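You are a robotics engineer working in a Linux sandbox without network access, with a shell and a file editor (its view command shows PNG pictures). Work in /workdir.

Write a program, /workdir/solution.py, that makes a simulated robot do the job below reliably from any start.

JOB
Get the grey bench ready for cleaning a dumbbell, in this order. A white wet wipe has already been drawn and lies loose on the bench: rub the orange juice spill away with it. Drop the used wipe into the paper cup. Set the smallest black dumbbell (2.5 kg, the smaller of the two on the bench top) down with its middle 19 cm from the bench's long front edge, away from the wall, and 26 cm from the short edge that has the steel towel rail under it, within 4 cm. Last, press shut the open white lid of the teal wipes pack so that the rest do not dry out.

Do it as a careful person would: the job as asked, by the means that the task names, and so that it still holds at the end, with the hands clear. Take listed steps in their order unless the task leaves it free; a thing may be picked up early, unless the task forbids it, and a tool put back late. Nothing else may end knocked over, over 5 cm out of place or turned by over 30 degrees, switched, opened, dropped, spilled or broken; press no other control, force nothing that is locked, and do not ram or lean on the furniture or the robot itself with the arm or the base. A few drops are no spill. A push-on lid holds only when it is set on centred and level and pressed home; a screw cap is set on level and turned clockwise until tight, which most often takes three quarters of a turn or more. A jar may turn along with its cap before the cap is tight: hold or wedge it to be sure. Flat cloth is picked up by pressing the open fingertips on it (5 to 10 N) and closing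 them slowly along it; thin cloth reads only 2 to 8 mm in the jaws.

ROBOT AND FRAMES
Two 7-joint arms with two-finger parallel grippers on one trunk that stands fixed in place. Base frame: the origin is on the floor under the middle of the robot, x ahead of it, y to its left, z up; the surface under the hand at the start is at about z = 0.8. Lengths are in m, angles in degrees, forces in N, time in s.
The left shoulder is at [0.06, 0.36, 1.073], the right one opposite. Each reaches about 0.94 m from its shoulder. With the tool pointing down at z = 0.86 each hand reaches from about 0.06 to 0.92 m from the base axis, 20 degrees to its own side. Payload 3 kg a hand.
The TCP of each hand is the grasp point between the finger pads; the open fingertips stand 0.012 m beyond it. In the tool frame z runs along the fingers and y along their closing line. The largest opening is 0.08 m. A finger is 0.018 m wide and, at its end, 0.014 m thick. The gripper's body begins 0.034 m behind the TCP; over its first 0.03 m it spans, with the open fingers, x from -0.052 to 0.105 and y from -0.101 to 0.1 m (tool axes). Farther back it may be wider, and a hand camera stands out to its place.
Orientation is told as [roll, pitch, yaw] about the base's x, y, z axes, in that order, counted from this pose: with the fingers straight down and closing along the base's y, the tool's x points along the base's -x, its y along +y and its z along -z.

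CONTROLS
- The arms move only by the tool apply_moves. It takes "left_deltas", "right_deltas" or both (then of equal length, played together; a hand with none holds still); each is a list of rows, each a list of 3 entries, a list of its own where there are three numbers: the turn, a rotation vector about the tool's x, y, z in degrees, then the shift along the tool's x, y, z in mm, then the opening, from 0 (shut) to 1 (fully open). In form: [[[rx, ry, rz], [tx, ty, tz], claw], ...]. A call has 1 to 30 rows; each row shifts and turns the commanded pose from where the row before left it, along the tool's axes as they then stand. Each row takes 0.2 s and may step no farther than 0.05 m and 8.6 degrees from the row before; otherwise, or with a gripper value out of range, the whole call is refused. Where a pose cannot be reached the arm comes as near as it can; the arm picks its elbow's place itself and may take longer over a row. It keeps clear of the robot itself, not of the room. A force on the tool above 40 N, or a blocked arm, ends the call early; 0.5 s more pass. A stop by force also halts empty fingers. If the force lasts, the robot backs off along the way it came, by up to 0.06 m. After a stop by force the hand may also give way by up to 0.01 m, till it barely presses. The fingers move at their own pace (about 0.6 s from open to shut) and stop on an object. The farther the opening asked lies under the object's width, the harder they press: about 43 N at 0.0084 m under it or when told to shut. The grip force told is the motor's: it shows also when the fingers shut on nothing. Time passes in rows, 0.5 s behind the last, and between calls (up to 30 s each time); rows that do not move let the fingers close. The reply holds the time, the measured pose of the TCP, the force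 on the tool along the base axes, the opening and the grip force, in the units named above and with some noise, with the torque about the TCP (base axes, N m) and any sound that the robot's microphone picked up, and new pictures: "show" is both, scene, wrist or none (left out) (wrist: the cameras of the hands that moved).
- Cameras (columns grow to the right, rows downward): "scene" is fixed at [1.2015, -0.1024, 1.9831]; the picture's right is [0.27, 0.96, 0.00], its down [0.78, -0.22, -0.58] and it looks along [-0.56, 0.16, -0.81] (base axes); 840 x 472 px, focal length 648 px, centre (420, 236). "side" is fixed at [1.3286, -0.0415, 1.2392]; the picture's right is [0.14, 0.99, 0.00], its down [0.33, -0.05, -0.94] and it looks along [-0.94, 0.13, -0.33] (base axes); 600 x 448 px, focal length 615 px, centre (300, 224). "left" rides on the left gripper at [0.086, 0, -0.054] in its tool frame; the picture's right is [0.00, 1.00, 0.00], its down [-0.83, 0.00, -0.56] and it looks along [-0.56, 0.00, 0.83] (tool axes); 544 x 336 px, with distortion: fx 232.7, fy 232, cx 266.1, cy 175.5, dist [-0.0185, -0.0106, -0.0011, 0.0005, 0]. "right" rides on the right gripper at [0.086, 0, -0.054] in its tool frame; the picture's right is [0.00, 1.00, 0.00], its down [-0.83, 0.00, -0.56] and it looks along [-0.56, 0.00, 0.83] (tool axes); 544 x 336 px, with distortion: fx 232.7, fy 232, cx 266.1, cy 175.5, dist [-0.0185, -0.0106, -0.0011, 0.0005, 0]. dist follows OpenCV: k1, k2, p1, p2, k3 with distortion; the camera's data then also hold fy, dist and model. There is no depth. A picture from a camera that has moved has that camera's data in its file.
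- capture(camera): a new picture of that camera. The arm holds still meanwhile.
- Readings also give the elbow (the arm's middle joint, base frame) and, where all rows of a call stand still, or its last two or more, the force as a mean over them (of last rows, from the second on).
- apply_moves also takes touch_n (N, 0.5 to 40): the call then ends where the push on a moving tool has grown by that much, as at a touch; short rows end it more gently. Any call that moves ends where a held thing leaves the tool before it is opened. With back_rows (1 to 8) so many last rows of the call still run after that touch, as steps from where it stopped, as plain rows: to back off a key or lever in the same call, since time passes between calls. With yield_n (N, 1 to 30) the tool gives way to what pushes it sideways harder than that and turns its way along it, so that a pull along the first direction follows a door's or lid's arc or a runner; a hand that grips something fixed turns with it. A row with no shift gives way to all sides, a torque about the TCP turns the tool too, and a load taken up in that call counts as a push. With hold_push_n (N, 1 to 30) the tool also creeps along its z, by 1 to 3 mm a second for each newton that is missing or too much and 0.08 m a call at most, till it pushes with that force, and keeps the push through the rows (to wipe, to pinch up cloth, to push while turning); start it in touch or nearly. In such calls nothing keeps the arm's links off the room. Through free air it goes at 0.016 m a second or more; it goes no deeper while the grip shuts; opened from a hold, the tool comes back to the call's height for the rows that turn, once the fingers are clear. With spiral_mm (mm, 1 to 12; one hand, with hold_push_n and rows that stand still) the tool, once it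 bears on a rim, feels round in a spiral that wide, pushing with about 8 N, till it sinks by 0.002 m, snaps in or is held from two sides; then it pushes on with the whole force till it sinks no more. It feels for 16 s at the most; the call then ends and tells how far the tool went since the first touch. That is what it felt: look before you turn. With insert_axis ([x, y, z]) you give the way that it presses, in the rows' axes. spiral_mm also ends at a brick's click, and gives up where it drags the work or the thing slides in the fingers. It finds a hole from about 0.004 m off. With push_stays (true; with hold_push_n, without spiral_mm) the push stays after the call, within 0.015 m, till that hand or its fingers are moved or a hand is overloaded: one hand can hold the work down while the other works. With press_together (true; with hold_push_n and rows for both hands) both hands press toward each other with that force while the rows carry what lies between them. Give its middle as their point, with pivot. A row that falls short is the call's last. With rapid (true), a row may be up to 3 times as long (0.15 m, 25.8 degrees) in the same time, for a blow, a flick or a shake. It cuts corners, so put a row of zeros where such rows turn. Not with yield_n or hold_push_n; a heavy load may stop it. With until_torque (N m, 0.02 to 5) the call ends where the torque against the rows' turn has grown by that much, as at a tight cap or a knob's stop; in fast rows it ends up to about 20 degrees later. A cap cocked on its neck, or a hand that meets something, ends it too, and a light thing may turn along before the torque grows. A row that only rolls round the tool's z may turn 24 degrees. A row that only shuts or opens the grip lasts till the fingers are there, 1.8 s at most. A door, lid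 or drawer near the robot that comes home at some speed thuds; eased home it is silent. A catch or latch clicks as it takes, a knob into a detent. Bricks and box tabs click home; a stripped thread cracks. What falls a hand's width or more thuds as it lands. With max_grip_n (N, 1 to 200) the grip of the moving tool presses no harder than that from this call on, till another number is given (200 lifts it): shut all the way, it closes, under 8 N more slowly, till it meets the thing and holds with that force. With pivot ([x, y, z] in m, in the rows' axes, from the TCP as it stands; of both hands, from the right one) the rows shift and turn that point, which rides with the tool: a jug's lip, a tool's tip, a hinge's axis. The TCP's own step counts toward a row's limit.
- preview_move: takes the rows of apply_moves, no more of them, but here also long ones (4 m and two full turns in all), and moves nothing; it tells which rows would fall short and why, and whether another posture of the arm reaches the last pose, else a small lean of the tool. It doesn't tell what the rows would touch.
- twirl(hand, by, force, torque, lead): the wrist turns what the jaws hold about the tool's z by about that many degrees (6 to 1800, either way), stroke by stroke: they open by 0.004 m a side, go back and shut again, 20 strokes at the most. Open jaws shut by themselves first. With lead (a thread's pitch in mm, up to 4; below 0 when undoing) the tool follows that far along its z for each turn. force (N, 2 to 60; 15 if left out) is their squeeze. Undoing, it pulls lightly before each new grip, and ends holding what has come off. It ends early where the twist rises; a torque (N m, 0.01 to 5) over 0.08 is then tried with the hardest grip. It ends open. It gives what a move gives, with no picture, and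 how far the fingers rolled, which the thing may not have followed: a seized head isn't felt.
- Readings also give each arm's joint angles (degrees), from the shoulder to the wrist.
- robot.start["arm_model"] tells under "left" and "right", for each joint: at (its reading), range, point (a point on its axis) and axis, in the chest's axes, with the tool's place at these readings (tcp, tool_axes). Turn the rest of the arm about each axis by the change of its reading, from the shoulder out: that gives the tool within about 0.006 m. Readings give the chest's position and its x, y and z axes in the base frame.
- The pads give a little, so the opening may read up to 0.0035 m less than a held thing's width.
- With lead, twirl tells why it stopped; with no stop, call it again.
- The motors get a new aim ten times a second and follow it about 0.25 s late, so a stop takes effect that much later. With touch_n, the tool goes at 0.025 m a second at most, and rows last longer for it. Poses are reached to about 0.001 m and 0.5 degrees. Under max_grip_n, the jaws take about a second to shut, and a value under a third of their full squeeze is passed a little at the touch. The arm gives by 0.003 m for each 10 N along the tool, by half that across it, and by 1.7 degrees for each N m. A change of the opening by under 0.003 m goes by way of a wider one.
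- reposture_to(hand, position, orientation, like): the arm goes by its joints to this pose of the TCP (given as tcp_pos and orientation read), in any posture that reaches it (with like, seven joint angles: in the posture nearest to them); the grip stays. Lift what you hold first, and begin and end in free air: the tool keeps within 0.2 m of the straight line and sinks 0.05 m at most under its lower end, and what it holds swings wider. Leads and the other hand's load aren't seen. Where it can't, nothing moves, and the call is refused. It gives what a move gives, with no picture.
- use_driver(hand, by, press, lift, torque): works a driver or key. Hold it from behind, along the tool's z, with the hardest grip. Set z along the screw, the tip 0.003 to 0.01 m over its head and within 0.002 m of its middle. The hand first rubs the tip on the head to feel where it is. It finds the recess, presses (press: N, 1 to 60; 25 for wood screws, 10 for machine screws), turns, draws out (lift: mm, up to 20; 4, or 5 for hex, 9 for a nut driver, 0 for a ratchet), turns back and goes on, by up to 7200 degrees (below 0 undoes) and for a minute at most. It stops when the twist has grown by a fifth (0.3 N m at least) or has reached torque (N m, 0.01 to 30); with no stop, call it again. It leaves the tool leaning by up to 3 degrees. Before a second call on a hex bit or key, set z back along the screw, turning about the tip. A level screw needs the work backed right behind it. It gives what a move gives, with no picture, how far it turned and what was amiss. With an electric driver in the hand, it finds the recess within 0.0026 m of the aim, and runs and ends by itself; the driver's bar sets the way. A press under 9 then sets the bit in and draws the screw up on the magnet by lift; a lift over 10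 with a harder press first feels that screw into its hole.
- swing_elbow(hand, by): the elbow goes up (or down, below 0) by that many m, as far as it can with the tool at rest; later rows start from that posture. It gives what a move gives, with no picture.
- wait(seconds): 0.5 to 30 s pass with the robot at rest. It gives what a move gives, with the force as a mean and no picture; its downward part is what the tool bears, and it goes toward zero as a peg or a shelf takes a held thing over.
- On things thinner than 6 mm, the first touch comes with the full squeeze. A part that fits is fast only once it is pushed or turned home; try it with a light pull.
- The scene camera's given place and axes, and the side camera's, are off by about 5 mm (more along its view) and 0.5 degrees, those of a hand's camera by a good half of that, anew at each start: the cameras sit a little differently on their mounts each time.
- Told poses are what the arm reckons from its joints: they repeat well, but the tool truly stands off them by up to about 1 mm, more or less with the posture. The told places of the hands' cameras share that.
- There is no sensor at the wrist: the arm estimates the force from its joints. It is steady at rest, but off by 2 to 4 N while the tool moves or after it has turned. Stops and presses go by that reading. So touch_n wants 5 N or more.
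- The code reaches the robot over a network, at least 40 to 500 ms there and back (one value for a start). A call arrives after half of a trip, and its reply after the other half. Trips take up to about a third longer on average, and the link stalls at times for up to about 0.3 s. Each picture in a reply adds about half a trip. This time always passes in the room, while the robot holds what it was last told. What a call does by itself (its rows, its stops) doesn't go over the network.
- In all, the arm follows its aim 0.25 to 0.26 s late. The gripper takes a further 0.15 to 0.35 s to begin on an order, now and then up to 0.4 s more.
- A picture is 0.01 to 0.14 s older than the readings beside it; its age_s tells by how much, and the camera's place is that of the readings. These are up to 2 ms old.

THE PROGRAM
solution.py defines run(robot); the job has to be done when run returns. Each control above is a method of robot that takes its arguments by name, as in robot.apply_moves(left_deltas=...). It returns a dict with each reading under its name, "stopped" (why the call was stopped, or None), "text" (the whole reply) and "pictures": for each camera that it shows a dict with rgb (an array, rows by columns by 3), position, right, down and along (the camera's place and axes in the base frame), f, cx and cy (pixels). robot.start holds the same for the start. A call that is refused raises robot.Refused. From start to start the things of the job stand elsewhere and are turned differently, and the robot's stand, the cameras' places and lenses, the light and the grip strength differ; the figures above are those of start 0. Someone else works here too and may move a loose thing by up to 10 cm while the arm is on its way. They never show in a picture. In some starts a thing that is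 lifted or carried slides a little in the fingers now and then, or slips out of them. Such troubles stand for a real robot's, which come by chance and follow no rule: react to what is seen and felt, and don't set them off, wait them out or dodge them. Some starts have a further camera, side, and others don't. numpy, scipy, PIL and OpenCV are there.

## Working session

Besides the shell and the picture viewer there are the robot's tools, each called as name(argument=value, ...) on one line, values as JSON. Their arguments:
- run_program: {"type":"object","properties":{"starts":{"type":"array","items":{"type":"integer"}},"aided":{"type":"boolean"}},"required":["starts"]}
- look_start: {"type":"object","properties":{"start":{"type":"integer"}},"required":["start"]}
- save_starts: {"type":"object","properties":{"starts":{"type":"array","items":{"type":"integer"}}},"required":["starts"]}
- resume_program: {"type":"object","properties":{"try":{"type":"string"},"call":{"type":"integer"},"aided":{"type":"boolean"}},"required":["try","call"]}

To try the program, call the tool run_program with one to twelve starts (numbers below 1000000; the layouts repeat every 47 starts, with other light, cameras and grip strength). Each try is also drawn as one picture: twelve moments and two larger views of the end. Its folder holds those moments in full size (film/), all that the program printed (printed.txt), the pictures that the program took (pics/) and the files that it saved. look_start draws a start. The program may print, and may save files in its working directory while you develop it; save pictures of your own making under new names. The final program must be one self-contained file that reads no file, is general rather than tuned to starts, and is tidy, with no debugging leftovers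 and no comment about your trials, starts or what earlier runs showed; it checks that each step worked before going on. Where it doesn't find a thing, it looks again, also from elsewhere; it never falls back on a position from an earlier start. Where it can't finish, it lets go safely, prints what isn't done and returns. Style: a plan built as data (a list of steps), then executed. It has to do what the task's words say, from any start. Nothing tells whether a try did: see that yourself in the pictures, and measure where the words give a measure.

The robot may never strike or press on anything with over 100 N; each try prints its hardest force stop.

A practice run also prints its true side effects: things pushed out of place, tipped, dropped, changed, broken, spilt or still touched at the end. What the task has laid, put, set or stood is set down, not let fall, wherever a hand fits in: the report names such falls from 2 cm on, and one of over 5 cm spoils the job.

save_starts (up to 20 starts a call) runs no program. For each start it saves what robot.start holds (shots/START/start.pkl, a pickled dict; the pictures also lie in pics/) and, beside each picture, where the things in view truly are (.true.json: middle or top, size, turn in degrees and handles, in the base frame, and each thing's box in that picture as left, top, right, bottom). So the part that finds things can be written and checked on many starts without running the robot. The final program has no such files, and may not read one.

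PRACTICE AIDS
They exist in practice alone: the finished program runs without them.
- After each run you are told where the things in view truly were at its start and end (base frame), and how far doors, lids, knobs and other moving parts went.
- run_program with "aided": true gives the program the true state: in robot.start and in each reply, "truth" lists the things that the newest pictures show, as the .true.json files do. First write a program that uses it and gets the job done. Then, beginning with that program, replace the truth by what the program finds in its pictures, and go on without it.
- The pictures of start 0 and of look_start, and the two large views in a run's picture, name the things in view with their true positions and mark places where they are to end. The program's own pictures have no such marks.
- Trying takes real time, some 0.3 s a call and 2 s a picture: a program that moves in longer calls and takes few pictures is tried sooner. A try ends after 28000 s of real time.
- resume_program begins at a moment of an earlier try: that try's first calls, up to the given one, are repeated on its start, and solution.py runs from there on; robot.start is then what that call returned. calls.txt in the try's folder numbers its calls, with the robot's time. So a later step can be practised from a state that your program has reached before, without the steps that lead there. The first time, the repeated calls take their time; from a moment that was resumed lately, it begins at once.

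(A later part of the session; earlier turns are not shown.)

```bash
cd /workdir; cut -c1-215 runs/009_start18/trace.txt | sed -n '12,200p'
```

```text
   spot pack [0.438 0.295] yaw=89.7 lid=125 score=[0.66 1.  ] err=[-0.002 -0.004]
   spot dumbbell [0.391 0.03 ] yaw=96.0 score=[0.409 0.973] err=[-0.    -0.002]
   spot juice [0.581 0.048] score=25.36
   spot wipe [0.697 0.104] score=62.32 err=[-0.008  0.01 ]
>>> Done: look over the bench
   choose 306 -> [0.697 0.104 0.887 0.    0.    0.   ] gap=0.121 cpu=0.0
   choose 255 -> [ 0.731  0.104  1.004  0.    10.     0.   ] gap=0.236 cpu=0.0
13 t=17.6 left n=10 c=1.0  [ 0.732  0.105  1.004  0.1   10.2    0.018] F=[0.6, 1.1, 1.3] w=0.0798 ey=0.28  ''
14 capture left
   spot wipe [0.701 0.103] score=60.2 err=[-0.004  0.009]
   choose 306 -> [0.701 0.103 0.887 0.    0.    0.   ] gap=0.124 cpu=0.0
16 t=19.8 left n=4 c=1.0  [0.702 0.103 0.887 0.3   0.099 0.201] F=[0.2, -0.1, 2.4] w=0.0798 ey=0.28  ''
17 capture left
   spot wipe [0.697 0.103] score=74.64 err=[-0.008  0.009]
18 t=21.6 left n=3 c=1.0  [0.702 0.103 0.847 0.2   0.2   0.101] F=[0.3, 0.5, 1.6] w=0.0798 ey=0.27  ''
19 t=24.1 left n=10 c=1.0 {'touch_n': 6} [0.703 0.103 0.814 0.3   0.199 0.201] F=[0.9, -1.9, -0.3] w=0.0798 ey=0.27  'stopped in row 9 (left hand): the force on the tool changed by as much as was asked; the commande
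20 t=25.0 left n=1 c=1.0  [0.702 0.103 0.817 0.3   0.199 0.101] F=[0.3, -1.6, -0.7] w=0.0798 ey=0.27  ''
21 t=27.9 left n=1 c=0.0  [0.702 0.103 0.817 0.3   0.199 0.101] F=[0.3, -1.6, -0.5] w=0.0032 ey=0.27  ''
22 t=29.5 left n=4 c=0.0  [ 0.701  0.103  0.872 -0.3   -0.2    0.001] F=[1.1, -1.5, -1.9] w=0.0032 ey=0.28  ''
   choose 255 -> [0.621 0.048 1.006 0.    0.    0.   ] gap=0.195 cpu=0.0
24 t=31.5 left n=5 c=0.0  [ 0.619  0.048  1.005 -0.2   -0.2   -0.099] F=[0.6, 0.3, -0.8] w=0.0032 ey=0.28  ''
25 capture left
   spot juice [0.582 0.047] score=25.84
   choose 2040 -> [  0.574  -0.014   0.862 -20.      0.      0.   ] gap=0.031 cpu=0.0
27 t=34.4 left n=5 c=0.0  [  0.572  -0.013   0.861 -20.199  -0.326  -0.306] F=[0.1, 0.3, 0.3] w=0.0032 ey=0.25  ''
28 t=37.5 left n=13 c=0.0 {'touch_n': 6} [  0.573  -0.014   0.815 -20.2    -0.138  -0.375] F=[1.0, -1.3, -0.4] w=0.0032 ey=0.24  'stopped in row 12 (left hand): the force on the tool changed by as much as was asked;
29 t=42.2 left n=20 c=0.0 {'hold_push_n': 5} [  0.573  -0.013   0.815 -20.1    -0.06    0.128] F=[-0.2, -0.6, 4.6] w=0.0032 ey=0.24  ''
30 t=46.9 left n=20 c=0.0 {'hold_push_n': 5} [  0.574  -0.013   0.815 -20.1    -0.094   0.034] F=[0.0, 0.8, 7.7] w=0.0032 ey=0.24  ''
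31 t=48.4 left n=4 c=0.0  [  0.574  -0.013   0.862 -20.2     0.035   0.094] F=[1.4, 0.7, 0.4] w=0.0032 ey=0.25  ''
   choose 255 -> [  0.618   0.035   1.006 -20.      0.     -0.   ] gap=0.188 cpu=0.0
33 t=50.2 left n=4 c=0.0  [  0.618   0.036   1.007 -20.1     0.069   0.188] F=[0.0, 0.5, -0.1] w=0.0032 ey=0.28  ''
34 capture left
   spot juice None score=0.
>>> Done: rub the juice away
   choose 3366 -> [ 0.504  0.416  0.982 90.     7.071  7.071] gap=0.021 cpu=0.2
   choose 255 -> [ 0.504  0.456  1.118 90.     0.     0.   ] gap=0.105 cpu=0.0
37 t=55.1 left n=15 c=0.0  [ 0.502  0.457  1.119 89.9   -0.2    0.1  ] F=[-3.2, -1.5, -0.7] w=0.0032 ey=0.37  ''
38 capture left
   spot cup [0.508 0.421] score=[1.    0.569] err=[0.003 0.   ]
   choose 3366 -> [ 0.508  0.421  0.982 90.     7.071  7.071] gap=0.024 cpu=0.1
40 t=57.5 left n=4 c=0.0  [ 0.506  0.422  0.982 89.99   6.668  7.015] F=[-3.0, -0.7, -0.2] w=0.0032 ey=0.37  ''
41 capture left
   spot cup [0.507 0.42 ] score=[0.759 0.577] err=[ 0.002 -0.001]
42 t=62.2 left n=18 c=0.0 {'touch_n': 6} [ 0.507  0.422  0.896 89.996  6.668  6.915] F=[0.2, -0.1, -1.0] w=0.0032 ey=0.37  ''
43 t=63.6 left n=1 c=0.33  [ 0.507  0.422  0.896 89.953  7.169  7.113] F=[0.3, -0.4, -1.5] w=0.0262 ey=0.38  ''
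45 t=67.8 left n=9 c=0.33  [ 0.506  0.422  0.983 89.953  7.169  7.113] F=[-0.6, -0.4, -2.0] w=0.0262 ey=0.37  ''
   choose 255 -> [ 0.507  0.454  1.104 90.     0.    10.   ] gap=0.070 cpu=0.0
47 t=69.6 left n=4 c=0.33  [ 0.505  0.455  1.105 90.2   -0.036 10.2  ] F=[-0.1, -0.7, -0.5] w=0.0262 ey=0.37  ''
48 capture left
   spot cup [0.509 0.422] score=[1.    0.539] err=[ 0.003 -0.   ]
>>> Done: drop the wipe into the cup
   choose 156 -> [ 0.391  0.03   0.929 95.955 -0.934  8.951] gap=0.104 cpu=0.0
   choose 255 -> [  0.385   0.064   1.046 100.     -1.736   9.848] gap=0.129 cpu=0.0
51 t=73.8 left n=12 c=0.33  [ 0.419  0.321  1.202  0.    -0.1    0.   ] F=[2.7, 0.8, -0.4] w=0.0262 ey=0.40  ''
52 t=77.3 right n=13 c=0.75  [  0.383   0.065   1.046 100.483  -1.625   9.869] F=[-0.8, -3.6, -3.6] w=0.0596 ey=-0.28  ''
53 capture right
   spot dumbbell [0.39  0.034] yaw=96.0 score=[0.485 0.997] err=[-0.001  0.002]
   choose 156 -> [ 0.39   0.034  0.929 96.018 -0.944  8.95 ] gap=0.103 cpu=0.0
55 t=79.6 right n=4 c=0.75  [ 0.387  0.034  0.929 96.368 -0.626  9.187] F=[-2.2, -2.9, -3.1] w=0.0596 ey=-0.26  ''
56 capture right
   spot dumbbell None yaw=96.0 score=[0.096 0.379]
   choose 255 -> [  0.384   0.068   1.046 100.     -1.736   9.848] gap=0.129 cpu=0.0
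58 t=81.9 right n=4 c=0.75  [  0.382   0.068   1.046 100.283  -1.572   9.776] F=[-1.0, -3.9, -2.5] w=0.0596 ey=-0.28  ''
59 capture right
   spot dumbbell None yaw=96.0 score=[0.103 0.649]
>>> While trying to set the small dumbbell in its place: the dumbbell is no longer where it was.
60 t=85.4 right n=10 c=0.1  [ 0.618 -0.098  1.14  30.2    0.273 -0.072] F=[-2.1, -2.2, -2.2] w=0.008 ey=-0.30  ''
61 capture right
62 t=87.7 right n=6 c=0.1  [ 0.449 -0.119  1.132  0.2   28.1    0.098] F=[-1.6, -1.2, 0.0] w=0.008 ey=-0.33  ''
63 capture right
64 t=90.2 right n=7 c=0.1  [ 0.449 -0.379  1.149  0.3    0.3    0.002] F=[-0.9, 0.2, -2.4] w=0.008 ey=-0.42  ''
65 t=92.0 left n=5 c=0.1  [0.599 0.301 1.172 0.    0.3   0.1  ] F=[2.2, 1.1, 0.5] w=0.0084 ey=0.36  ''
66 capture left
67 t=93.9 left n=4 c=0.1  [ 0.476  0.3    1.177  0.279 23.6    0.021] F=[3.0, -0.7, 0.2] w=0.0084 ey=0.36  ''
68 capture left
   spot cup [0.505 0.417] score=[1.036 0.584] err=[-0.001 -0.005]
   spot pack [0.438 0.295] yaw=89.9 lid=125 score=[0.651 1.   ] err=[-0.002 -0.004]
   spot dumbbell [ 0.413 -0.09 ] yaw=141.1 score=[0.28 0.98] err=[ 0.001 -0.001]
   choose 156 -> [  0.413  -0.09    0.929 -38.917   7.003  -5.654] gap=0.094 cpu=0.0
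   choose 255 -> [  0.439  -0.112   1.046 -40.      7.66   -6.428] gap=0.130 cpu=0.0
71 t=97.7 left n=4 c=0.1  [ 0.419  0.32   1.2    0.2   -0.1   -0.1  ] F=[3.7, 0.5, 0.0] w=0.0084 ey=0.40  ''
72 t=100.8 right n=8 c=0.75  [  0.437  -0.111   1.046 -39.9     7.825  -6.543] F=[-1.9, 0.2, -0.2] w=0.06 ey=-0.35  ''
73 capture right
   spot dumbbell [ 0.411 -0.089] yaw=141.2 score=[0.329 0.999] err=[-0.001  0.   ]
   choose 156 -> [  0.411  -0.089   0.929 -38.817   7.012  -5.642] gap=0.094 cpu=0.0
75 t=103.9 right n=4 c=0.75  [  0.408  -0.088   0.929 -38.884   7.13   -5.495] F=[-0.8, -0.2, 2.2] w=0.06 ey=-0.32  ''
76 capture right
   spot dumbbell [ 0.414 -0.09 ] yaw=141.4 score=[0.515 0.976] err=[ 0.002 -0.001]
77 t=108.3 right n=16 c=0.75 {'touch_n': 8} [  0.412  -0.089   0.855 -38.5     7.278  -5.789] F=[0.9, -1.0, -1.2] w=0.06 ey=-0.29  ''
78 t=110.3 right n=1 c=0.0  [  0.412  -0.089   0.855 -38.5     7.278  -5.789] F=[0.4, -0.4, -0.3] w=0.0338 ey=-0.29  ''
79 t=111.9 right n=4 c=0.0  [  0.412  -0.089   0.866 -38.475   7.544  -5.616] F=[-1.6, -3.3, -25.4] w=0.0336 ey=-0.30  ''
80 t=115.6 right n=11 c=0.0  [  0.495  -0.018   0.868 -38.508   7.059  -5.743] F=[0.1, -0.7, -25.6] w=0.0336 ey=-0.26  ''
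81 t=118.1 right n=11 c=0.0  [  0.552   0.028   0.868 -38.508   7.059  -5.743] F=[1.6, 0.7, -25.9] w=0.0334 ey=-0.23  'stopped in row 9 (right hand): the force on the tool passed its limit at 40 N (the readings are 
>>> While trying to set the small dumbbell in its place: the right arm stopped in row 9 (right hand): the force on the tool passed its limit at 40 N (the readings are from after the stop); the commanded pose is now 
82 t=120.2 right n=9 c=0.0 {'touch_n': 15} [  0.551   0.028   0.859 -38.508   6.981  -5.681] F=[1.1, 0.7, -20.7] w=0.0334 ey=-0.23  'stopped in row 7 (right hand): the force on the tool changed by as much as was ask
83 t=121.2 right n=1 c=0.0  [  0.552   0.028   0.859 -38.5     7.043  -5.603] F=[-3.2, 0.3, -18.7] w=0.0334 ey=-0.23  ''
84 t=122.1 right n=1 c=0.0  [  0.552   0.028   0.859 -38.5     7.122  -5.665] F=[-1.6, -0.2, -12.4] w=0.0334 ey=-0.23  ''
85 t=123.0 right n=1 c=0.0  [  0.552   0.028   0.859 -38.508   7.059  -5.743] F=[-0.8, -0.9, -8.8] w=0.0334 ey=-0.23  ''
86 t=124.0 right n=1 c=0.0  [  0.552   0.028   0.859 -38.6     7.112  -5.677] F=[-2.0, -0.3, -3.3] w=0.0334 ey=-0.23  ''
87 t=126.9 right n=1 c=0.54  [  0.551   0.027   0.858 -38.524   6.934  -5.901] F=[-0.5, 0.0, 0.3] w=0.0434 ey=-0.23  ''
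89 t=130.3 right n=1 c=0.75  [  0.551   0.027   0.858 -38.524   6.934  -5.901] F=[-0.6, 0.2, 1.4] w=0.0604 ey=-0.23  ''
90 t=132.1 right n=5 c=0.75  [  0.551   0.027   0.927 -38.524   6.934  -5.901] F=[-1.7, -0.6, 1.4] w=0.0604 ey=-0.24  ''
91 t=133.1 right n=1 c=0.75  [  0.552   0.028   0.934 -38.561   7.347  -5.222] F=[0.4, -0.8, 1.4] w=0.0604 ey=-0.25  ''
92 t=134.6 right n=4 c=0.75  [  0.552   0.028   0.983 -38.669   7.275  -5.314] F=[0.2, -0.1, 1.4] w=0.0604 ey=-0.26  ''
93 t=137.1 right n=9 c=0.1  [ 0.621 -0.099  1.141 30.3    0.173  0.101] F=[-2.0, -3.0, -0.2] w=0.0086 ey=-0.30  ''
94 capture right
95 t=139.4 right n=6 c=0.1  [ 0.452 -0.119  1.133 -0.025 27.9    0.263] F=[-0.7, -1.4, -0.2] w=0.0086 ey=-0.33  ''
96 capture right
97 t=142.3 right n=7 c=0.1  [ 0.451 -0.378  1.152  0.2    0.099  0.4  ] F=[-2.4, -0.8, 0.9] w=0.0086 ey=-0.39  ''
98 t=144.0 left n=5 c=0.1  [ 0.599  0.301  1.171  0.1    0.1   -0.1  ] F=[2.7, -0.4, 0.4] w=0.0084 ey=0.36  ''
99 capture left
100 t=145.9 left n=4 c=0.1  [ 0.476  0.301  1.177  0.279 23.5    0.02 ] F=[2.3, -0.5, 0.1] w=0.0084 ey=0.36  ''
101 capture left
   spot cup [0.505 0.417] score=[1.05  0.532] err=[-0.001 -0.005]
   spot pack [0.439 0.295] yaw=90.0 lid=125 score=[0.655 1.   ] err=[-0.001 -0.004]
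   spot dumbbell [0.553 0.027] yaw=141.9 score=[0.364 0.991] err=[ 0.001 -0.001]
   choose 255 -> [ 0.587  0.027  1.046  0.    10.     0.   ] gap=0.125 cpu=0.0
103 t=149.5 left n=4 c=0.1  [ 0.419  0.32   1.201  0.3   -0.3   -0.002] F=[3.3, -0.4, 0.4] w=0.0084 ey=0.40  ''
104 t=152.9 right n=12 c=0.75  [ 0.588  0.028  1.046  0.009 10.2    0.101] F=[-1.7, -1.2, -0.7] w=0.0596 ey=-0.25  ''
105 capture right
   spot dumbbell [0.553 0.028] yaw=141.9 score=[0.448 0.963] err=[0.001 0.   ]
   choose 156 -> [  0.553   0.028   0.929 -38.074   7.085  -5.55 ] gap=0.095 cpu=0.0
   choose 255 -> [  0.58    0.007   1.046 -40.      7.66   -6.428] gap=0.130 cpu=0.0
108 t=156.1 right n=6 c=0.75  [  0.581   0.008   1.046 -40.074   7.69   -6.082] F=[-1.9, 0.3, 1.8] w=0.0596 ey=-0.27  ''
109 capture right
   spot dumbbell [0.552 0.028] yaw=141.6 score=[0.483 0.995] err=[0. 0.]
   choose 156 -> [  0.552   0.028   0.929 -38.404   7.053  -5.591] gap=0.094 cpu=0.0
111 t=158.4 right n=4 c=0.75  [  0.553   0.028   0.929 -38.484   7.168  -5.445] F=[-0.4, -0.3, 1.7] w=0.0596 ey=-0.25  ''
112 capture right
   spot dumbbell [0.554 0.027] yaw=141.7 score=[0.539 0.974] err=[ 0.002 -0.001]
113 t=162.6 right n=15 c=0.75 {'touch_n': 8} [  0.553   0.028   0.855 -38.484   7.168  -5.445] F=[0.6, 0.3, 2.5] w=0.0596 ey=-0.23  ''
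114 t=164.0 right n=1 c=0.0  [  0.553   0.028   0.855 -38.469   7.293  -5.288] F=[1.2, -0.8, 2.0] w=0.0336 ey=-0.23  ''
115 t=165.5 right n=4 c=0.0  [  0.552   0.027   0.859 -38.46    7.434  -5.272] F=[0.8, -1.2, -22.8] w=0.0334 ey=-0.23  ''
116 t=167.6 right n=3 c=0.0  [  0.553   0.028   0.878 -38.392   6.959  -5.387] F=[-0.1, 0.6, -23.7] w=0.0334 ey=-0.24  ''
117 t=169.0 right n=3 c=0.0  [  0.552   0.029   0.868 -38.408   7.148  -5.793] F=[0.2, -1.3, -22.7] w=0.0334 ey=-0.24  ''
118 t=170.1 right n=2 c=0.0  [  0.566   0.039   0.867 -38.408   7.148  -5.793] F=[0.0, -1.1, -24.6] w=0.0334 ey=-0.23  ''
119 t=171.2 right n=2 c=0.0  [  0.58    0.05    0.868 -38.408   7.148  -5.793] F=[-0.2, -1.3, -24.9] w=0.0334 ey=-0.22  ''
120 t=173.6 right n=9 c=0.0 {'touch_n': 15} [  0.581   0.05    0.855 -38.476   7.309  -5.429] F=[1.7, -0.8, -20.7] w=0.0334 ey=-0.22  'stopped in row 8 (right hand): the force on the tool changed by as much as was a
121 t=174.5 right n=1 c=0.0  [  0.581   0.05    0.855 -38.5     7.2    -5.727] F=[-0.5, -1.6, -19.0] w=0.0334 ey=-0.22  ''
122 t=175.4 right n=1 c=0.0  [  0.581   0.05    0.855 -38.492   7.263  -5.649] F=[-1.2, -1.3, -15.6] w=0.0334 ey=-0.22  ''
123 t=176.3 right n=1 c=0.0  [  0.581   0.05    0.855 -38.408   7.148  -5.793] F=[-0.5, -2.5, -13.6] w=0.0334 ey=-0.22  ''
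124 t=177.3 right n=1 c=0.0  [  0.581   0.05    0.855 -38.508   7.137  -5.806] F=[-1.1, -2.3, -8.8] w=0.0334 ey=-0.22  ''
125 t=178.2 right n=1 c=0.0  [  0.581   0.05    0.855 -38.5     7.2    -5.727] F=[-2.0, -2.0, -7.8] w=0.0334 ey=-0.22  ''
126 t=179.1 right n=1 c=0.0  [  0.581   0.05    0.855 -38.5     7.122  -5.665] F=[-3.9, -3.3, -4.0] w=0.0334 ey=-0.22  ''
127 t=182.0 right n=1 c=0.54  [  0.58    0.05    0.854 -38.431   6.647  -5.781] F=[0.2, 1.1, 0.0] w=0.0434 ey=-0.22  ''
129 t=185.0 right n=1 c=0.75  [  0.58    0.05    0.853 -38.423   6.788  -5.764] F=[0.9, 1.6, 0.4] w=0.0604 ey=-0.22  ''
130 t=186.7 right n=5 c=0.75  [  0.58    0.05    0.919 -38.423   6.709  -5.702] F=[0.6, 0.7, 0.3] w=0.0604 ey=-0.23  ''
131 t=187.7 right n=1 c=0.75  [  0.581   0.051   0.931 -38.5     7.122  -5.665] F=[0.8, 0.2, -0.8] w=0.0604 ey=-0.23  ''
   choose 255 -> [  0.607   0.028   1.046 -40.      7.66   -6.428] gap=0.130 cpu=0.0
133 t=189.5 right n=4 c=0.75  [  0.607   0.028   1.046 -39.891   7.966  -6.53 ] F=[-0.1, -0.3, 2.1] w=0.0604 ey=-0.26  ''
134 capture right
   spot dumbbell [0.581 0.051] yaw=141.7 score=[0.484 0.995] err=[-0.001  0.   ]
>>> Done: set the small dumbbell in its place
   choose 612 -> [  0.416   0.287   0.976  90.    -12.     -0.002] gap=0.024 cpu=0.1
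   choose 255 -> [ 0.439  0.329  1.042 90.     0.    10.   ] gap=0.114 cpu=0.0
137 t=194.2 right n=12 c=0.75  [ 0.451 -0.381  1.149  0.1    0.001 -0.3  ] F=[1.0, -1.4, -0.1] w=0.0604 ey=-0.39  ''
138 t=197.4 left n=12 c=0.1  [ 0.439  0.329  1.042 90.4   -0.071 10.1  ] F=[0.1, 0.3, 0.5] w=0.0084 ey=0.35  ''
139 capture left
   spot pack [0.443 0.299] yaw=89.9 lid=125 score=[0.807 1.   ] err=[0.003 0.   ]
   choose 612 -> [  0.42    0.291   0.976  90.    -12.      0.029] gap=0.020 cpu=0.2
141 t=200.0 left n=3 c=0.1  [  0.421   0.291   0.977  90.089 -12.1    -0.12 ] F=[0.6, -0.1, 1.2] w=0.0084 ey=0.33  ''
142 capture left
   spot pack [0.442 0.3  ] yaw=90.6 lid=100 score=[0.727 0.813] err=[0.002 0.001]
143 t=202.0 left n=4 c=0.1  [  0.42    0.404   0.977  89.911 -12.1     0.12 ] F=[-0.5, -1.1, 0.0] w=0.0084 ey=0.34  ''
144 t=205.8 left n=15 c=0.1 {'touch_n': 6} [  0.421   0.405   0.903  90.1   -12.     -0.021] F=[-0.2, 0.1, 0.8] w=0.0084 ey=0.35  ''
145 t=209.3 left n=14 c=0.1  [  0.421   0.291   0.876  89.989 -12.     -0.099] F=[0.4, -0.8, -1.1] w=0.0084 ey=0.33 click ''
146 t=210.8 left n=10 c=0.1 {'touch_n': 6} [  0.421   0.29    0.873  90.    -12.      0.   ] F=[-0.1, -0.3, 2.9] w=0.0084 ey=0.33  'stopped in row 4 (left hand): the force on the tool changed by as much as was asked
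147 t=212.7 left n=6 c=0.1  [  0.42    0.291   0.976  90.    -12.      0.   ] F=[0.8, 0.3, 0.9] w=0.0084 ey=0.33  ''
   choose 255 -> [ 0.442  0.335  1.042 90.     0.    10.   ] gap=0.097 cpu=0.0
149 t=214.3 left n=3 c=0.1  [ 0.441  0.336  1.042 90.217 -0.236  9.899] F=[0.6, 0.7, 0.9] w=0.0084 ey=0.35  ''
150 capture left
   spot pack [0.443 0.299] yaw=89.8 lid=0 score=[0.812 0.647] err=[0.003 0.   ]
>>> Done: press the lid shut
151 t=218.0 left n=12 c=0.1  [ 0.418  0.321  1.2    0.1   -0.1   -0.1  ] F=[2.6, 1.3, 0.6] w=0.0084 ey=0.40  ''
>>> Done: take the hands away
```

```bash
cd /workdir; ls; ls dev dev/parts 2>/dev/null; ls runs | tail -20; wc -l dev/*.py dev/parts/* 2>/dev/null; cat dev/build.sh
```

```text
dev
pics
runs
shots
solution.py
start0
view
dev:
base0.py
build.sh
e1.py
e2.py
e3.py
e4.py
e5.py
fake.py
mont.py
parts
pt.py
t1.py
t2.py
t3.py
t4.py
table.py
tail.py
util.py

dev/parts:
00_head.py
10_things.py
20_view.py
30_find.py
40_hand.py
50_job.py
60_steps.py
70_plan.py
002_start1
003_start0
004_start0
005_start0
006_start0
007_start1
007_start12
007_start15
007_start18
007_start19
007_start54
007_start56
007_start8
008_start0
008_start18
008_start9
009_start1
009_start18
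009_start9
   39 dev/base0.py
   23 dev/e1.py
   17 dev/e2.py
   31 dev/e3.py
   23 dev/e4.py
   33 dev/e5.py
   85 dev/fake.py
   15 dev/mont.py
   15 dev/pt.py
   15 dev/t1.py
   19 dev/t2.py
   15 dev/t3.py
   13 dev/t4.py
   13 dev/table.py
   60 dev/tail.py
   53 dev/util.py
  110 dev/parts/00_head.py
  123 dev/parts/10_things.py
  141 dev/parts/20_view.py
  252 dev/parts/30_find.py
  155 dev/parts/40_hand.py
  122 dev/parts/50_job.py
  222 dev/parts/60_steps.py
   46 dev/parts/70_plan.py
 1640 total
#!/bin/sh
# dev build (with trace harness) or final build
cd /workdir
if [ "$1" = final ]; then cat dev/parts/[0-7]*.py | grep -v 'DEBUG\[' > solution.py
else (cat dev/parts/[0-7]*.py; echo 'DEBUG = {}'; cat dev/tail.py) > solution.py; fi
python3 -c "import ast;ast.parse(open('solution.py').read())" && wc -l solution.py
```

```bash
cd /workdir; cat dev/parts/00_head.py dev/parts/10_things.py dev/parts/20_view.py
```

```text
"""Gets the bench ready: rubs the juice away, bins the wipe, places the small dumbbell, shuts the wipes pack.

Lengths are in m, angles in degrees, forces in N, all in the robot's base frame. A tool pose is six numbers:
x, y, z, the turn about the vertical, and the degrees by which the top of the hand leans toward x and toward y.
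"""
import copy
import functools
import heapq
import itertools
from dataclasses import dataclass

import cv2
import numpy as np
from scipy import ndimage, optimize
from scipy.spatial.transform import Rotation

# The robot.
DOWN = np.diag([-1.0, 1.0, -1.0])
UP = np.array([0.0, 0.0, 1.0])
SHOULDERS = {"left": np.array([0.06, 0.36, 1.073]), "right": np.array([0.06, -0.36, 1.073])}
CAMERA = np.array([0.086, 0.0, -0.054])
CAMERA_TILT = 34  # from the fingers' direction
FINGERTIP = 0.012
FULL_OPENING = 0.08
NEARLY_SHUT = 0.1

BENCH_Z = 0.8


def pose(position, yaw=0.0, lean=(0.0, 0.0)):
    return np.array([*position, yaw, *lean], float)


def heading(degrees):
    """The level unit vector(s) at this turn from the base's x."""
    angle = np.radians(degrees)
    return np.stack([np.cos(angle), np.sin(angle), np.zeros_like(angle)], -1)


def corners(*values):
    """Every combination of these values, one to a row."""
    return np.array(list(itertools.product(*values)), float)


def tool_axes(poses):
    """The tool's axes as columns, for one pose or for an array of poses."""
    poses = np.asarray(poses, float)
    flat = poses.reshape(-1, 6)
    zero = np.zeros(len(flat))
    lean = Rotation.from_rotvec(np.c_[-flat[:, 5], flat[:, 4], zero], degrees=True)
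    turn = Rotation.from_rotvec(np.c_[zero, zero, flat[:, 3]], degrees=True)
    return ((lean * turn).as_matrix() @ DOWN).reshape(poses.shape[:-1] + (3, 3))


def read_pose(reply, side, near_yaw):
    """The measured pose of a hand, its turn counted on from near_yaw."""
    turned = Rotation.from_euler("xyz", reply[side + "_orientation"], degrees=True)
    top = turned.apply(UP)
    lean = top[:2] / max(np.hypot(*top[:2]), 1e-9) * np.degrees(np.arccos(np.clip(top[2], -1, 1)))
    ahead = (Rotation.from_rotvec([lean[1], -lean[0], 0], degrees=True) * turned).apply([1, 0, 0])
    yaw = np.degrees(np.arctan2(ahead[1], ahead[0]))
    return pose(reply[side + "_tcp_pos"], near_yaw + (yaw - near_yaw + 180) % 360 - 180, lean)


def pitched(position, yaw, pitch):
    """A pose that leans so that the hand's camera rises by this pitch."""
    return pose(position, yaw, pitch * heading(yaw)[:2])


def eye_at(place, yaw, pitch):
    """The pose that puts the hand's camera at this place; pitched by CAMERA_TILT, it looks straight down."""
    result = pitched(place, yaw, pitch)
    result[:3] -= tool_axes(result) @ CAMERA
    return result


def raised(start, by):
    return start + [0, 0, by, 0, 0, 0]


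def backed(start, by):
    """The pose drawn back along the fingers."""
    return start - [*by * tool_axes(start)[:, 2], 0, 0, 0]


def apart(one, other):
    """The level distance between two places."""
    return np.hypot(*(one[:2] - other[:2]))


def between(start, end, step, turn=8.0):
    """Evenly spaced poses after start, up to and with end."""
    change = end - start
    count = max(np.linalg.norm(change[:3]) / step, np.linalg.norm(change[3:]) * 1.03 / turn, 1)
    return list(np.linspace(start, end, int(np.ceil(count - 1e-6)) + 1)[1:])


def through(stops, step):
    """Evenly spaced poses from the first of these stops on through all the others."""
    return [one for start, end in zip(stops, stops[1:]) for one in between(start, end, step)]


def rows_through(start, poses, claw):
    """The rows of apply_moves that lead from start through these poses."""
    chain = np.array([start, *poses])
    axes = tool_axes(chain)
    return [[Rotation.from_matrix(axes[i].T @ axes[i + 1]).as_rotvec(degrees=True).tolist(),
             (axes[i].T @ (chain[i + 1, :3] - chain[i, :3]) * 1000).tolist(), claw] for i in range(len(poses))]


# The things on the bench. Each tells how far a point is from it, which keeps the hands off it, and gives the
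# corners of solids that enclose it, which lets a picture be read without it.

CUP_HEIGHT, CUP_RADIUS = 0.112, 0.0445
JUG_HEIGHT, JUG_RADIUS = 0.145, 0.059
BOTTLE_HEIGHT, BOTTLE_RADIUS = 0.27, 0.05


def cylinder_distance(points, middle, axis, radius, half_length):
    offset = points - middle
    along = offset @ axis
    across = np.sqrt(np.maximum((offset ** 2).sum(-1) - along ** 2, 0)) - radius
    along = np.abs(along) - half_length
    return np.hypot(np.maximum(across, 0), np.maximum(along, 0)) + np.minimum(np.maximum(across, along), 0)


def box_distance(points, middle, axes, halves):
    beyond = np.abs((points - middle) @ np.transpose(axes)) - halves
    return np.linalg.norm(np.maximum(beyond, 0), axis=-1) + np.minimum(beyond.max(-1), 0)


@dataclass
class Bench:
    corner: np.ndarray  # where the long front edge meets the short edge with the rail
    yaw: float  # of the long edge
    width: float  # from the front edge to the wall

    def place(self, from_rail_edge, from_front_edge):
        return self.corner + from_rail_edge * heading(self.yaw) + from_front_edge * heading(self.yaw + 90)

    def inset(self, points):
        """How far inside the bench's outline the points lie."""
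        along, across = ((points - self.corner) @ heading(self.yaw + turn) for turn in (0, 90))
        return np.minimum(along, np.minimum(across, self.width - across))

    def distance(self, points):
        """To the wall."""
        return self.width - (points - self.corner) @ heading(self.yaw + 90)


@dataclass
class Upright:
    """A round thing that stands on the bench."""
    middle: np.ndarray  # of its top
    radius: float

    def distance(self, points):
        half = (self.middle[2] - BENCH_Z) / 2
        return cylinder_distance(points, self.middle - half * UP, UP, self.radius, half)

    def solids(self):
        rim = self.middle + (self.radius + 0.007) * heading(np.arange(0, 360, 30.0))
        return [np.vstack([rim + 0.005 * UP, rim * [1, 1, 0] + BENCH_Z * UP])]


@dataclass
class Dumbbell:
    middle: np.ndarray
    yaw: float  # of the handle
    RADIUS, INNER, OUTER, HANDLE = 0.054, 0.069, 0.0905, 0.018

    def discs(self):
        return [self.middle + side * (self.INNER + self.OUTER) / 2 * heading(self.yaw) for side in (-1, 1)]

    def distance(self, points):
        axis = heading(self.yaw)
        parts = [cylinder_distance(points, disc, axis, self.RADIUS, (self.OUTER - self.INNER) / 2)
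                 for disc in self.discs()]
        return np.minimum.reduce(parts + [cylinder_distance(points, self.middle, axis, self.HANDLE, self.INNER)])

    def solids(self):
        ring = (self.RADIUS + 0.007) * heading(np.arange(0, 360, 30.0))[:, :2] @ [heading(self.yaw + 90), UP]
        return [np.vstack([self.middle + ring + side * (self.OUTER + 0.007) * heading(self.yaw) for side in (-1, 1)])]


@dataclass
class Pack:
    middle: np.ndarray  # of the white frame on its top
    yaw: float  # from the middle toward the hinge
    lid_angle: float
    HEIGHT, HALF_LENGTH, HALF_WIDTH = 0.05, 0.112, 0.057
    FRAME_HALF_LENGTH, HINGE, LID, LID_WITH_TAB = 0.057, 0.037, 0.070, 0.082

    def point(self, along, back, up=0.0):
        along, back, up = (np.asarray(part, float)[..., None] for part in (along, back, up))
        return self.middle + along * heading(self.yaw - 90) + back * heading(self.yaw) + up * UP

    def on_lid(self, along, out, angle):
        """A point that lies this far out from the hinge on the lid, were the lid open by this angle."""
        return self.point(along, self.HINGE - out * np.cos(np.radians(angle)), out * np.sin(np.radians(angle)))

    def distance(self, points):
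        along = heading(self.yaw - 90)
        body = box_distance(points, self.point(0, 0, -self.HEIGHT / 2), [along, heading(self.yaw), UP],
                            [self.HALF_LENGTH, self.HALF_WIDTH, self.HEIGHT / 2])
        out = self.on_lid(0, 1, self.lid_angle) - self.on_lid(0, 0, 0)
        lid = box_distance(points, self.on_lid(0, self.LID_WITH_TAB / 2, self.lid_angle),
                           [along, out, np.cross(along, out)], [self.FRAME_HALF_LENGTH, self.LID_WITH_TAB / 2, 0.006])
        return np.minimum(body, lid)

    def solids(self):
        body = corners([-1, 1], [-1, 1], [-1, 0]) * [self.HALF_LENGTH + 0.01, self.HALF_WIDTH + 0.01, self.HEIGHT]
        lid = corners([-1, 1], [0, 1], [-10, 10]) * [self.FRAME_HALF_LENGTH + 0.01, self.LID_WITH_TAB + 0.01, 1]
        return [self.point(*body.T), self.on_lid(*(lid + [0, 0, self.lid_angle]).T)]


@dataclass
class Patch:
    """Something flat or soft, given by the points of the bench that it covers."""
    points: np.ndarray

    @property
    def middle(self):
        return self.points.mean(0)

    def span(self, yaw):
        """How far it reaches from its middle, backward and forward along this heading."""
        return np.percentile((self.points - self.middle) @ heading(yaw), [0.5, 99.5])

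    def solids(self):
        return [(self.points[:, None] + 0.008 * heading(np.arange(0, 360, 60.0))).reshape(-1, 3)]


# Pictures.

WORK_AREA = ((0.15, 1.0), (-0.4, 0.7))
PATCH_STEP = 0.002


def plane(xs, ys, z, step):
    """A grid of points at this height; its first index runs along x."""
    x, y = np.meshgrid(np.arange(*xs, step), np.arange(*ys, step), indexing="ij")
    return np.stack([x, y, np.full_like(x, z)], -1)


def around(place, reach):
    return (place[0] - reach, place[0] + reach), (place[1] - reach, place[1] + reach)


def round_brush(radius):
    return cv2.getStructuringElement(cv2.MORPH_ELLIPSE, (2 * radius + 1, 2 * radius + 1))


def ramp(values, low, high):
    return np.clip((values - low) / (high - low), 0, 1)


class View:
    """One picture, with its colours set so that the bench is a grey of 1, and with the robot's own parts left out."""

    def __init__(self, reply, camera, grey=None):
        picture = reply["pictures"][camera]
        self.place = np.array(picture["position"], float)
        self.axes = np.array([picture["right"], picture["down"], picture["along"]], float)
        self.focal = np.array([picture["f"], picture.get("fy", picture["f"])])
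        self.centre = np.array([picture["cx"], picture["cy"]])
        self.distortion = picture.get("dist", np.zeros(5))
        rgb = np.asarray(picture["rgb"], np.float32)
        self.usable = np.ones(rgb.shape[:2], np.uint8)
        for side in SHOULDERS:
            self._hide_arm(reply, side, fingers_only=side == camera)
        if grey is None:
            colours = self.at(rgb, plane((0.4, 0.9), (-0.1, 0.45), BENCH_Z, 0.01)).reshape(-1, 3)
            grey = np.nanmedian(colours, 0) if np.isfinite(colours).any() else np.median(rgb, (0, 1))
        self.grey = grey
        rgb = (rgb / grey).astype(np.float32)
        self.light = np.log(rgb.mean(-1) + 0.08) - np.float32(np.log(1.08))
        rgb = cv2.GaussianBlur(rgb, (0, 0), 0.6)
        self.blue = np.log((rgb[..., 2] + 0.08) / (rgb[..., :2].mean(-1) + 0.08))
        hue, saturation, value = cv2.split(cv2.cvtColor(rgb, cv2.COLOR_RGB2HSV))
        coloured = ramp(saturation, 0.22, 0.45) * ramp(value, 0.2, 0.35)

        def hued(middle, width):
            return coloured * ramp(np.abs((hue - middle + 180) % 360 - 180), width + 8, width)

        self.orange, self.teal = hued(28, 10), hued(183, 14)
        self.gaudy = np.maximum.reduce([hued(358, 8), hued(125, 25), hued(220, 12)]) * ramp(saturation, 0.4, 0.5)
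        self.foreign = np.maximum(self.gaudy, hued(125, 72))
        self.dark = ramp(self.light, -0.65, -1.05) * (1 - coloured)

    def _hide_arm(self, reply, side, fingers_only):
        hand = read_pose(reply, side, 0)
        axes, gap = tool_axes(hand), reply[side + "_width"] / 2
        for sign in (-1, 1):
            tip = corners([-0.012, 0.012], sign * np.array([gap - 0.002, gap + 0.017]), [0.015])
            root = corners([-0.014, 0.014], sign * np.array([gap - 0.002, gap + 0.03]), [-0.04])
            self.hide(hand[:3] + np.vstack([tip, root]) @ axes.T)
        if not fingers_only:
            self.hide(hand[:3] + corners([-0.055, 0.12], [-0.11, 0.11], [-0.03, -0.16]) @ axes.T)
            joints = [hand[:3] - 0.16 * axes[:, 2], hand[:3] - 0.25 * axes[:, 2], reply[side + "_elbow"],
                      SHOULDERS[side], SHOULDERS[side] - 0.3 * UP]
            for start, end in zip(joints, joints[1:]):
                for point in np.linspace(start, end, 6):
                    self.hide(point + corners(*[[-0.075, 0.075]] * 3))

    def hide(self, points):
        """Leaves out what lies behind the solid that these points span."""
        ahead = points[(points - self.place) @ self.axes[2] > 0.01]
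        if len(ahead) > 2:
            outline = cv2.convexHull(np.clip(self.pixels(ahead), -5000, 5000).astype(np.int32))
            cv2.fillConvexPoly(self.usable, outline, 0)

    def without(self, things):
        """The same view with these things left out."""
        view = copy.copy(self)
        view.usable = self.usable.copy()
        for thing in things:
            for solid in thing.solids():
                view.hide(solid)
        return view

    def shows(self, thing):
        return np.isfinite(self.at(self.light, np.vstack(thing.solids()))).mean() > 0.8

    def pixels(self, points):
        x, y, depth = np.moveaxis((points - self.place) @ self.axes.T, -1, 0)
        x, y = x / np.maximum(depth, 1e-6), y / np.maximum(depth, 1e-6)
        k1, k2, p1, p2, k3 = self.distortion
        square = np.minimum(x * x + y * y, 2.5)
        radial = 1 + square * (k1 + square * (k2 + square * k3))
        bent = np.stack([x * radial + p2 * square, y * radial + p1 * square], -1)
        bent += np.stack([x, y], -1) * np.clip(2 * (p1 * y + p2 * x), -0.02, 0.02)[..., None]
        return bent * self.focal + self.centre

    def at_pixels(self, image, pixels):
        """The image's values there, or NaN where the picture shows nothing of use."""
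        count = pixels.size // 2
        padded = np.full((-(-count // 1024) * 1024, 2), -9, np.float32)
        padded[:count] = np.clip(pixels.reshape(-1, 2), -9, 5000)
        padded = padded.reshape(-1, 1024, 2)
        values = cv2.remap(image.astype(np.float32, copy=False), padded, None, cv2.INTER_LINEAR,
                           borderMode=cv2.BORDER_REPLICATE)
        values[cv2.remap(self.usable, padded, None, cv2.INTER_NEAREST) == 0] = np.nan
        return values.reshape((-1,) + image.shape[2:])[:count].reshape(pixels.shape[:-1] + image.shape[2:])

    def at(self, image, points):
        return self.at_pixels(image, self.pixels(points))


def known_mean(values, axis=None, least=1):
    """The mean of the values that are known, or 0 where there are none; fewer than `least` count for less."""
    return np.nansum(values, axis) / np.maximum(np.isfinite(values).sum(axis), least)


def seen(views, feature, points, least=1):
    """How strongly the views show this feature at these points."""
    return known_mean(np.array([view.at(getattr(view, feature), points) for view in views]), 0, least)


def peaks(scores, count, spacing):
    """The indices of the highest local maxima."""
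    tops = np.argwhere(scores == ndimage.maximum_filter(scores, spacing))
    return [tuple(index) for index in tops[np.argsort(-scores[tuple(tops.T)])[:count]]]


def climb(score, start, steps):
    """The nearest maximum of score, and its height."""
    start = np.array(start, float)
    found = optimize.minimize(lambda shift: -score(start + shift * steps), np.zeros(len(start)), method="Nelder-Mead",
                              options={"initial_simplex": np.vstack([np.zeros(len(start)), np.eye(len(start))]),
                                       "xatol": 0.03, "fatol": 1e-3, "maxfev": 120})
    return start + found.x * steps, -found.fun
```

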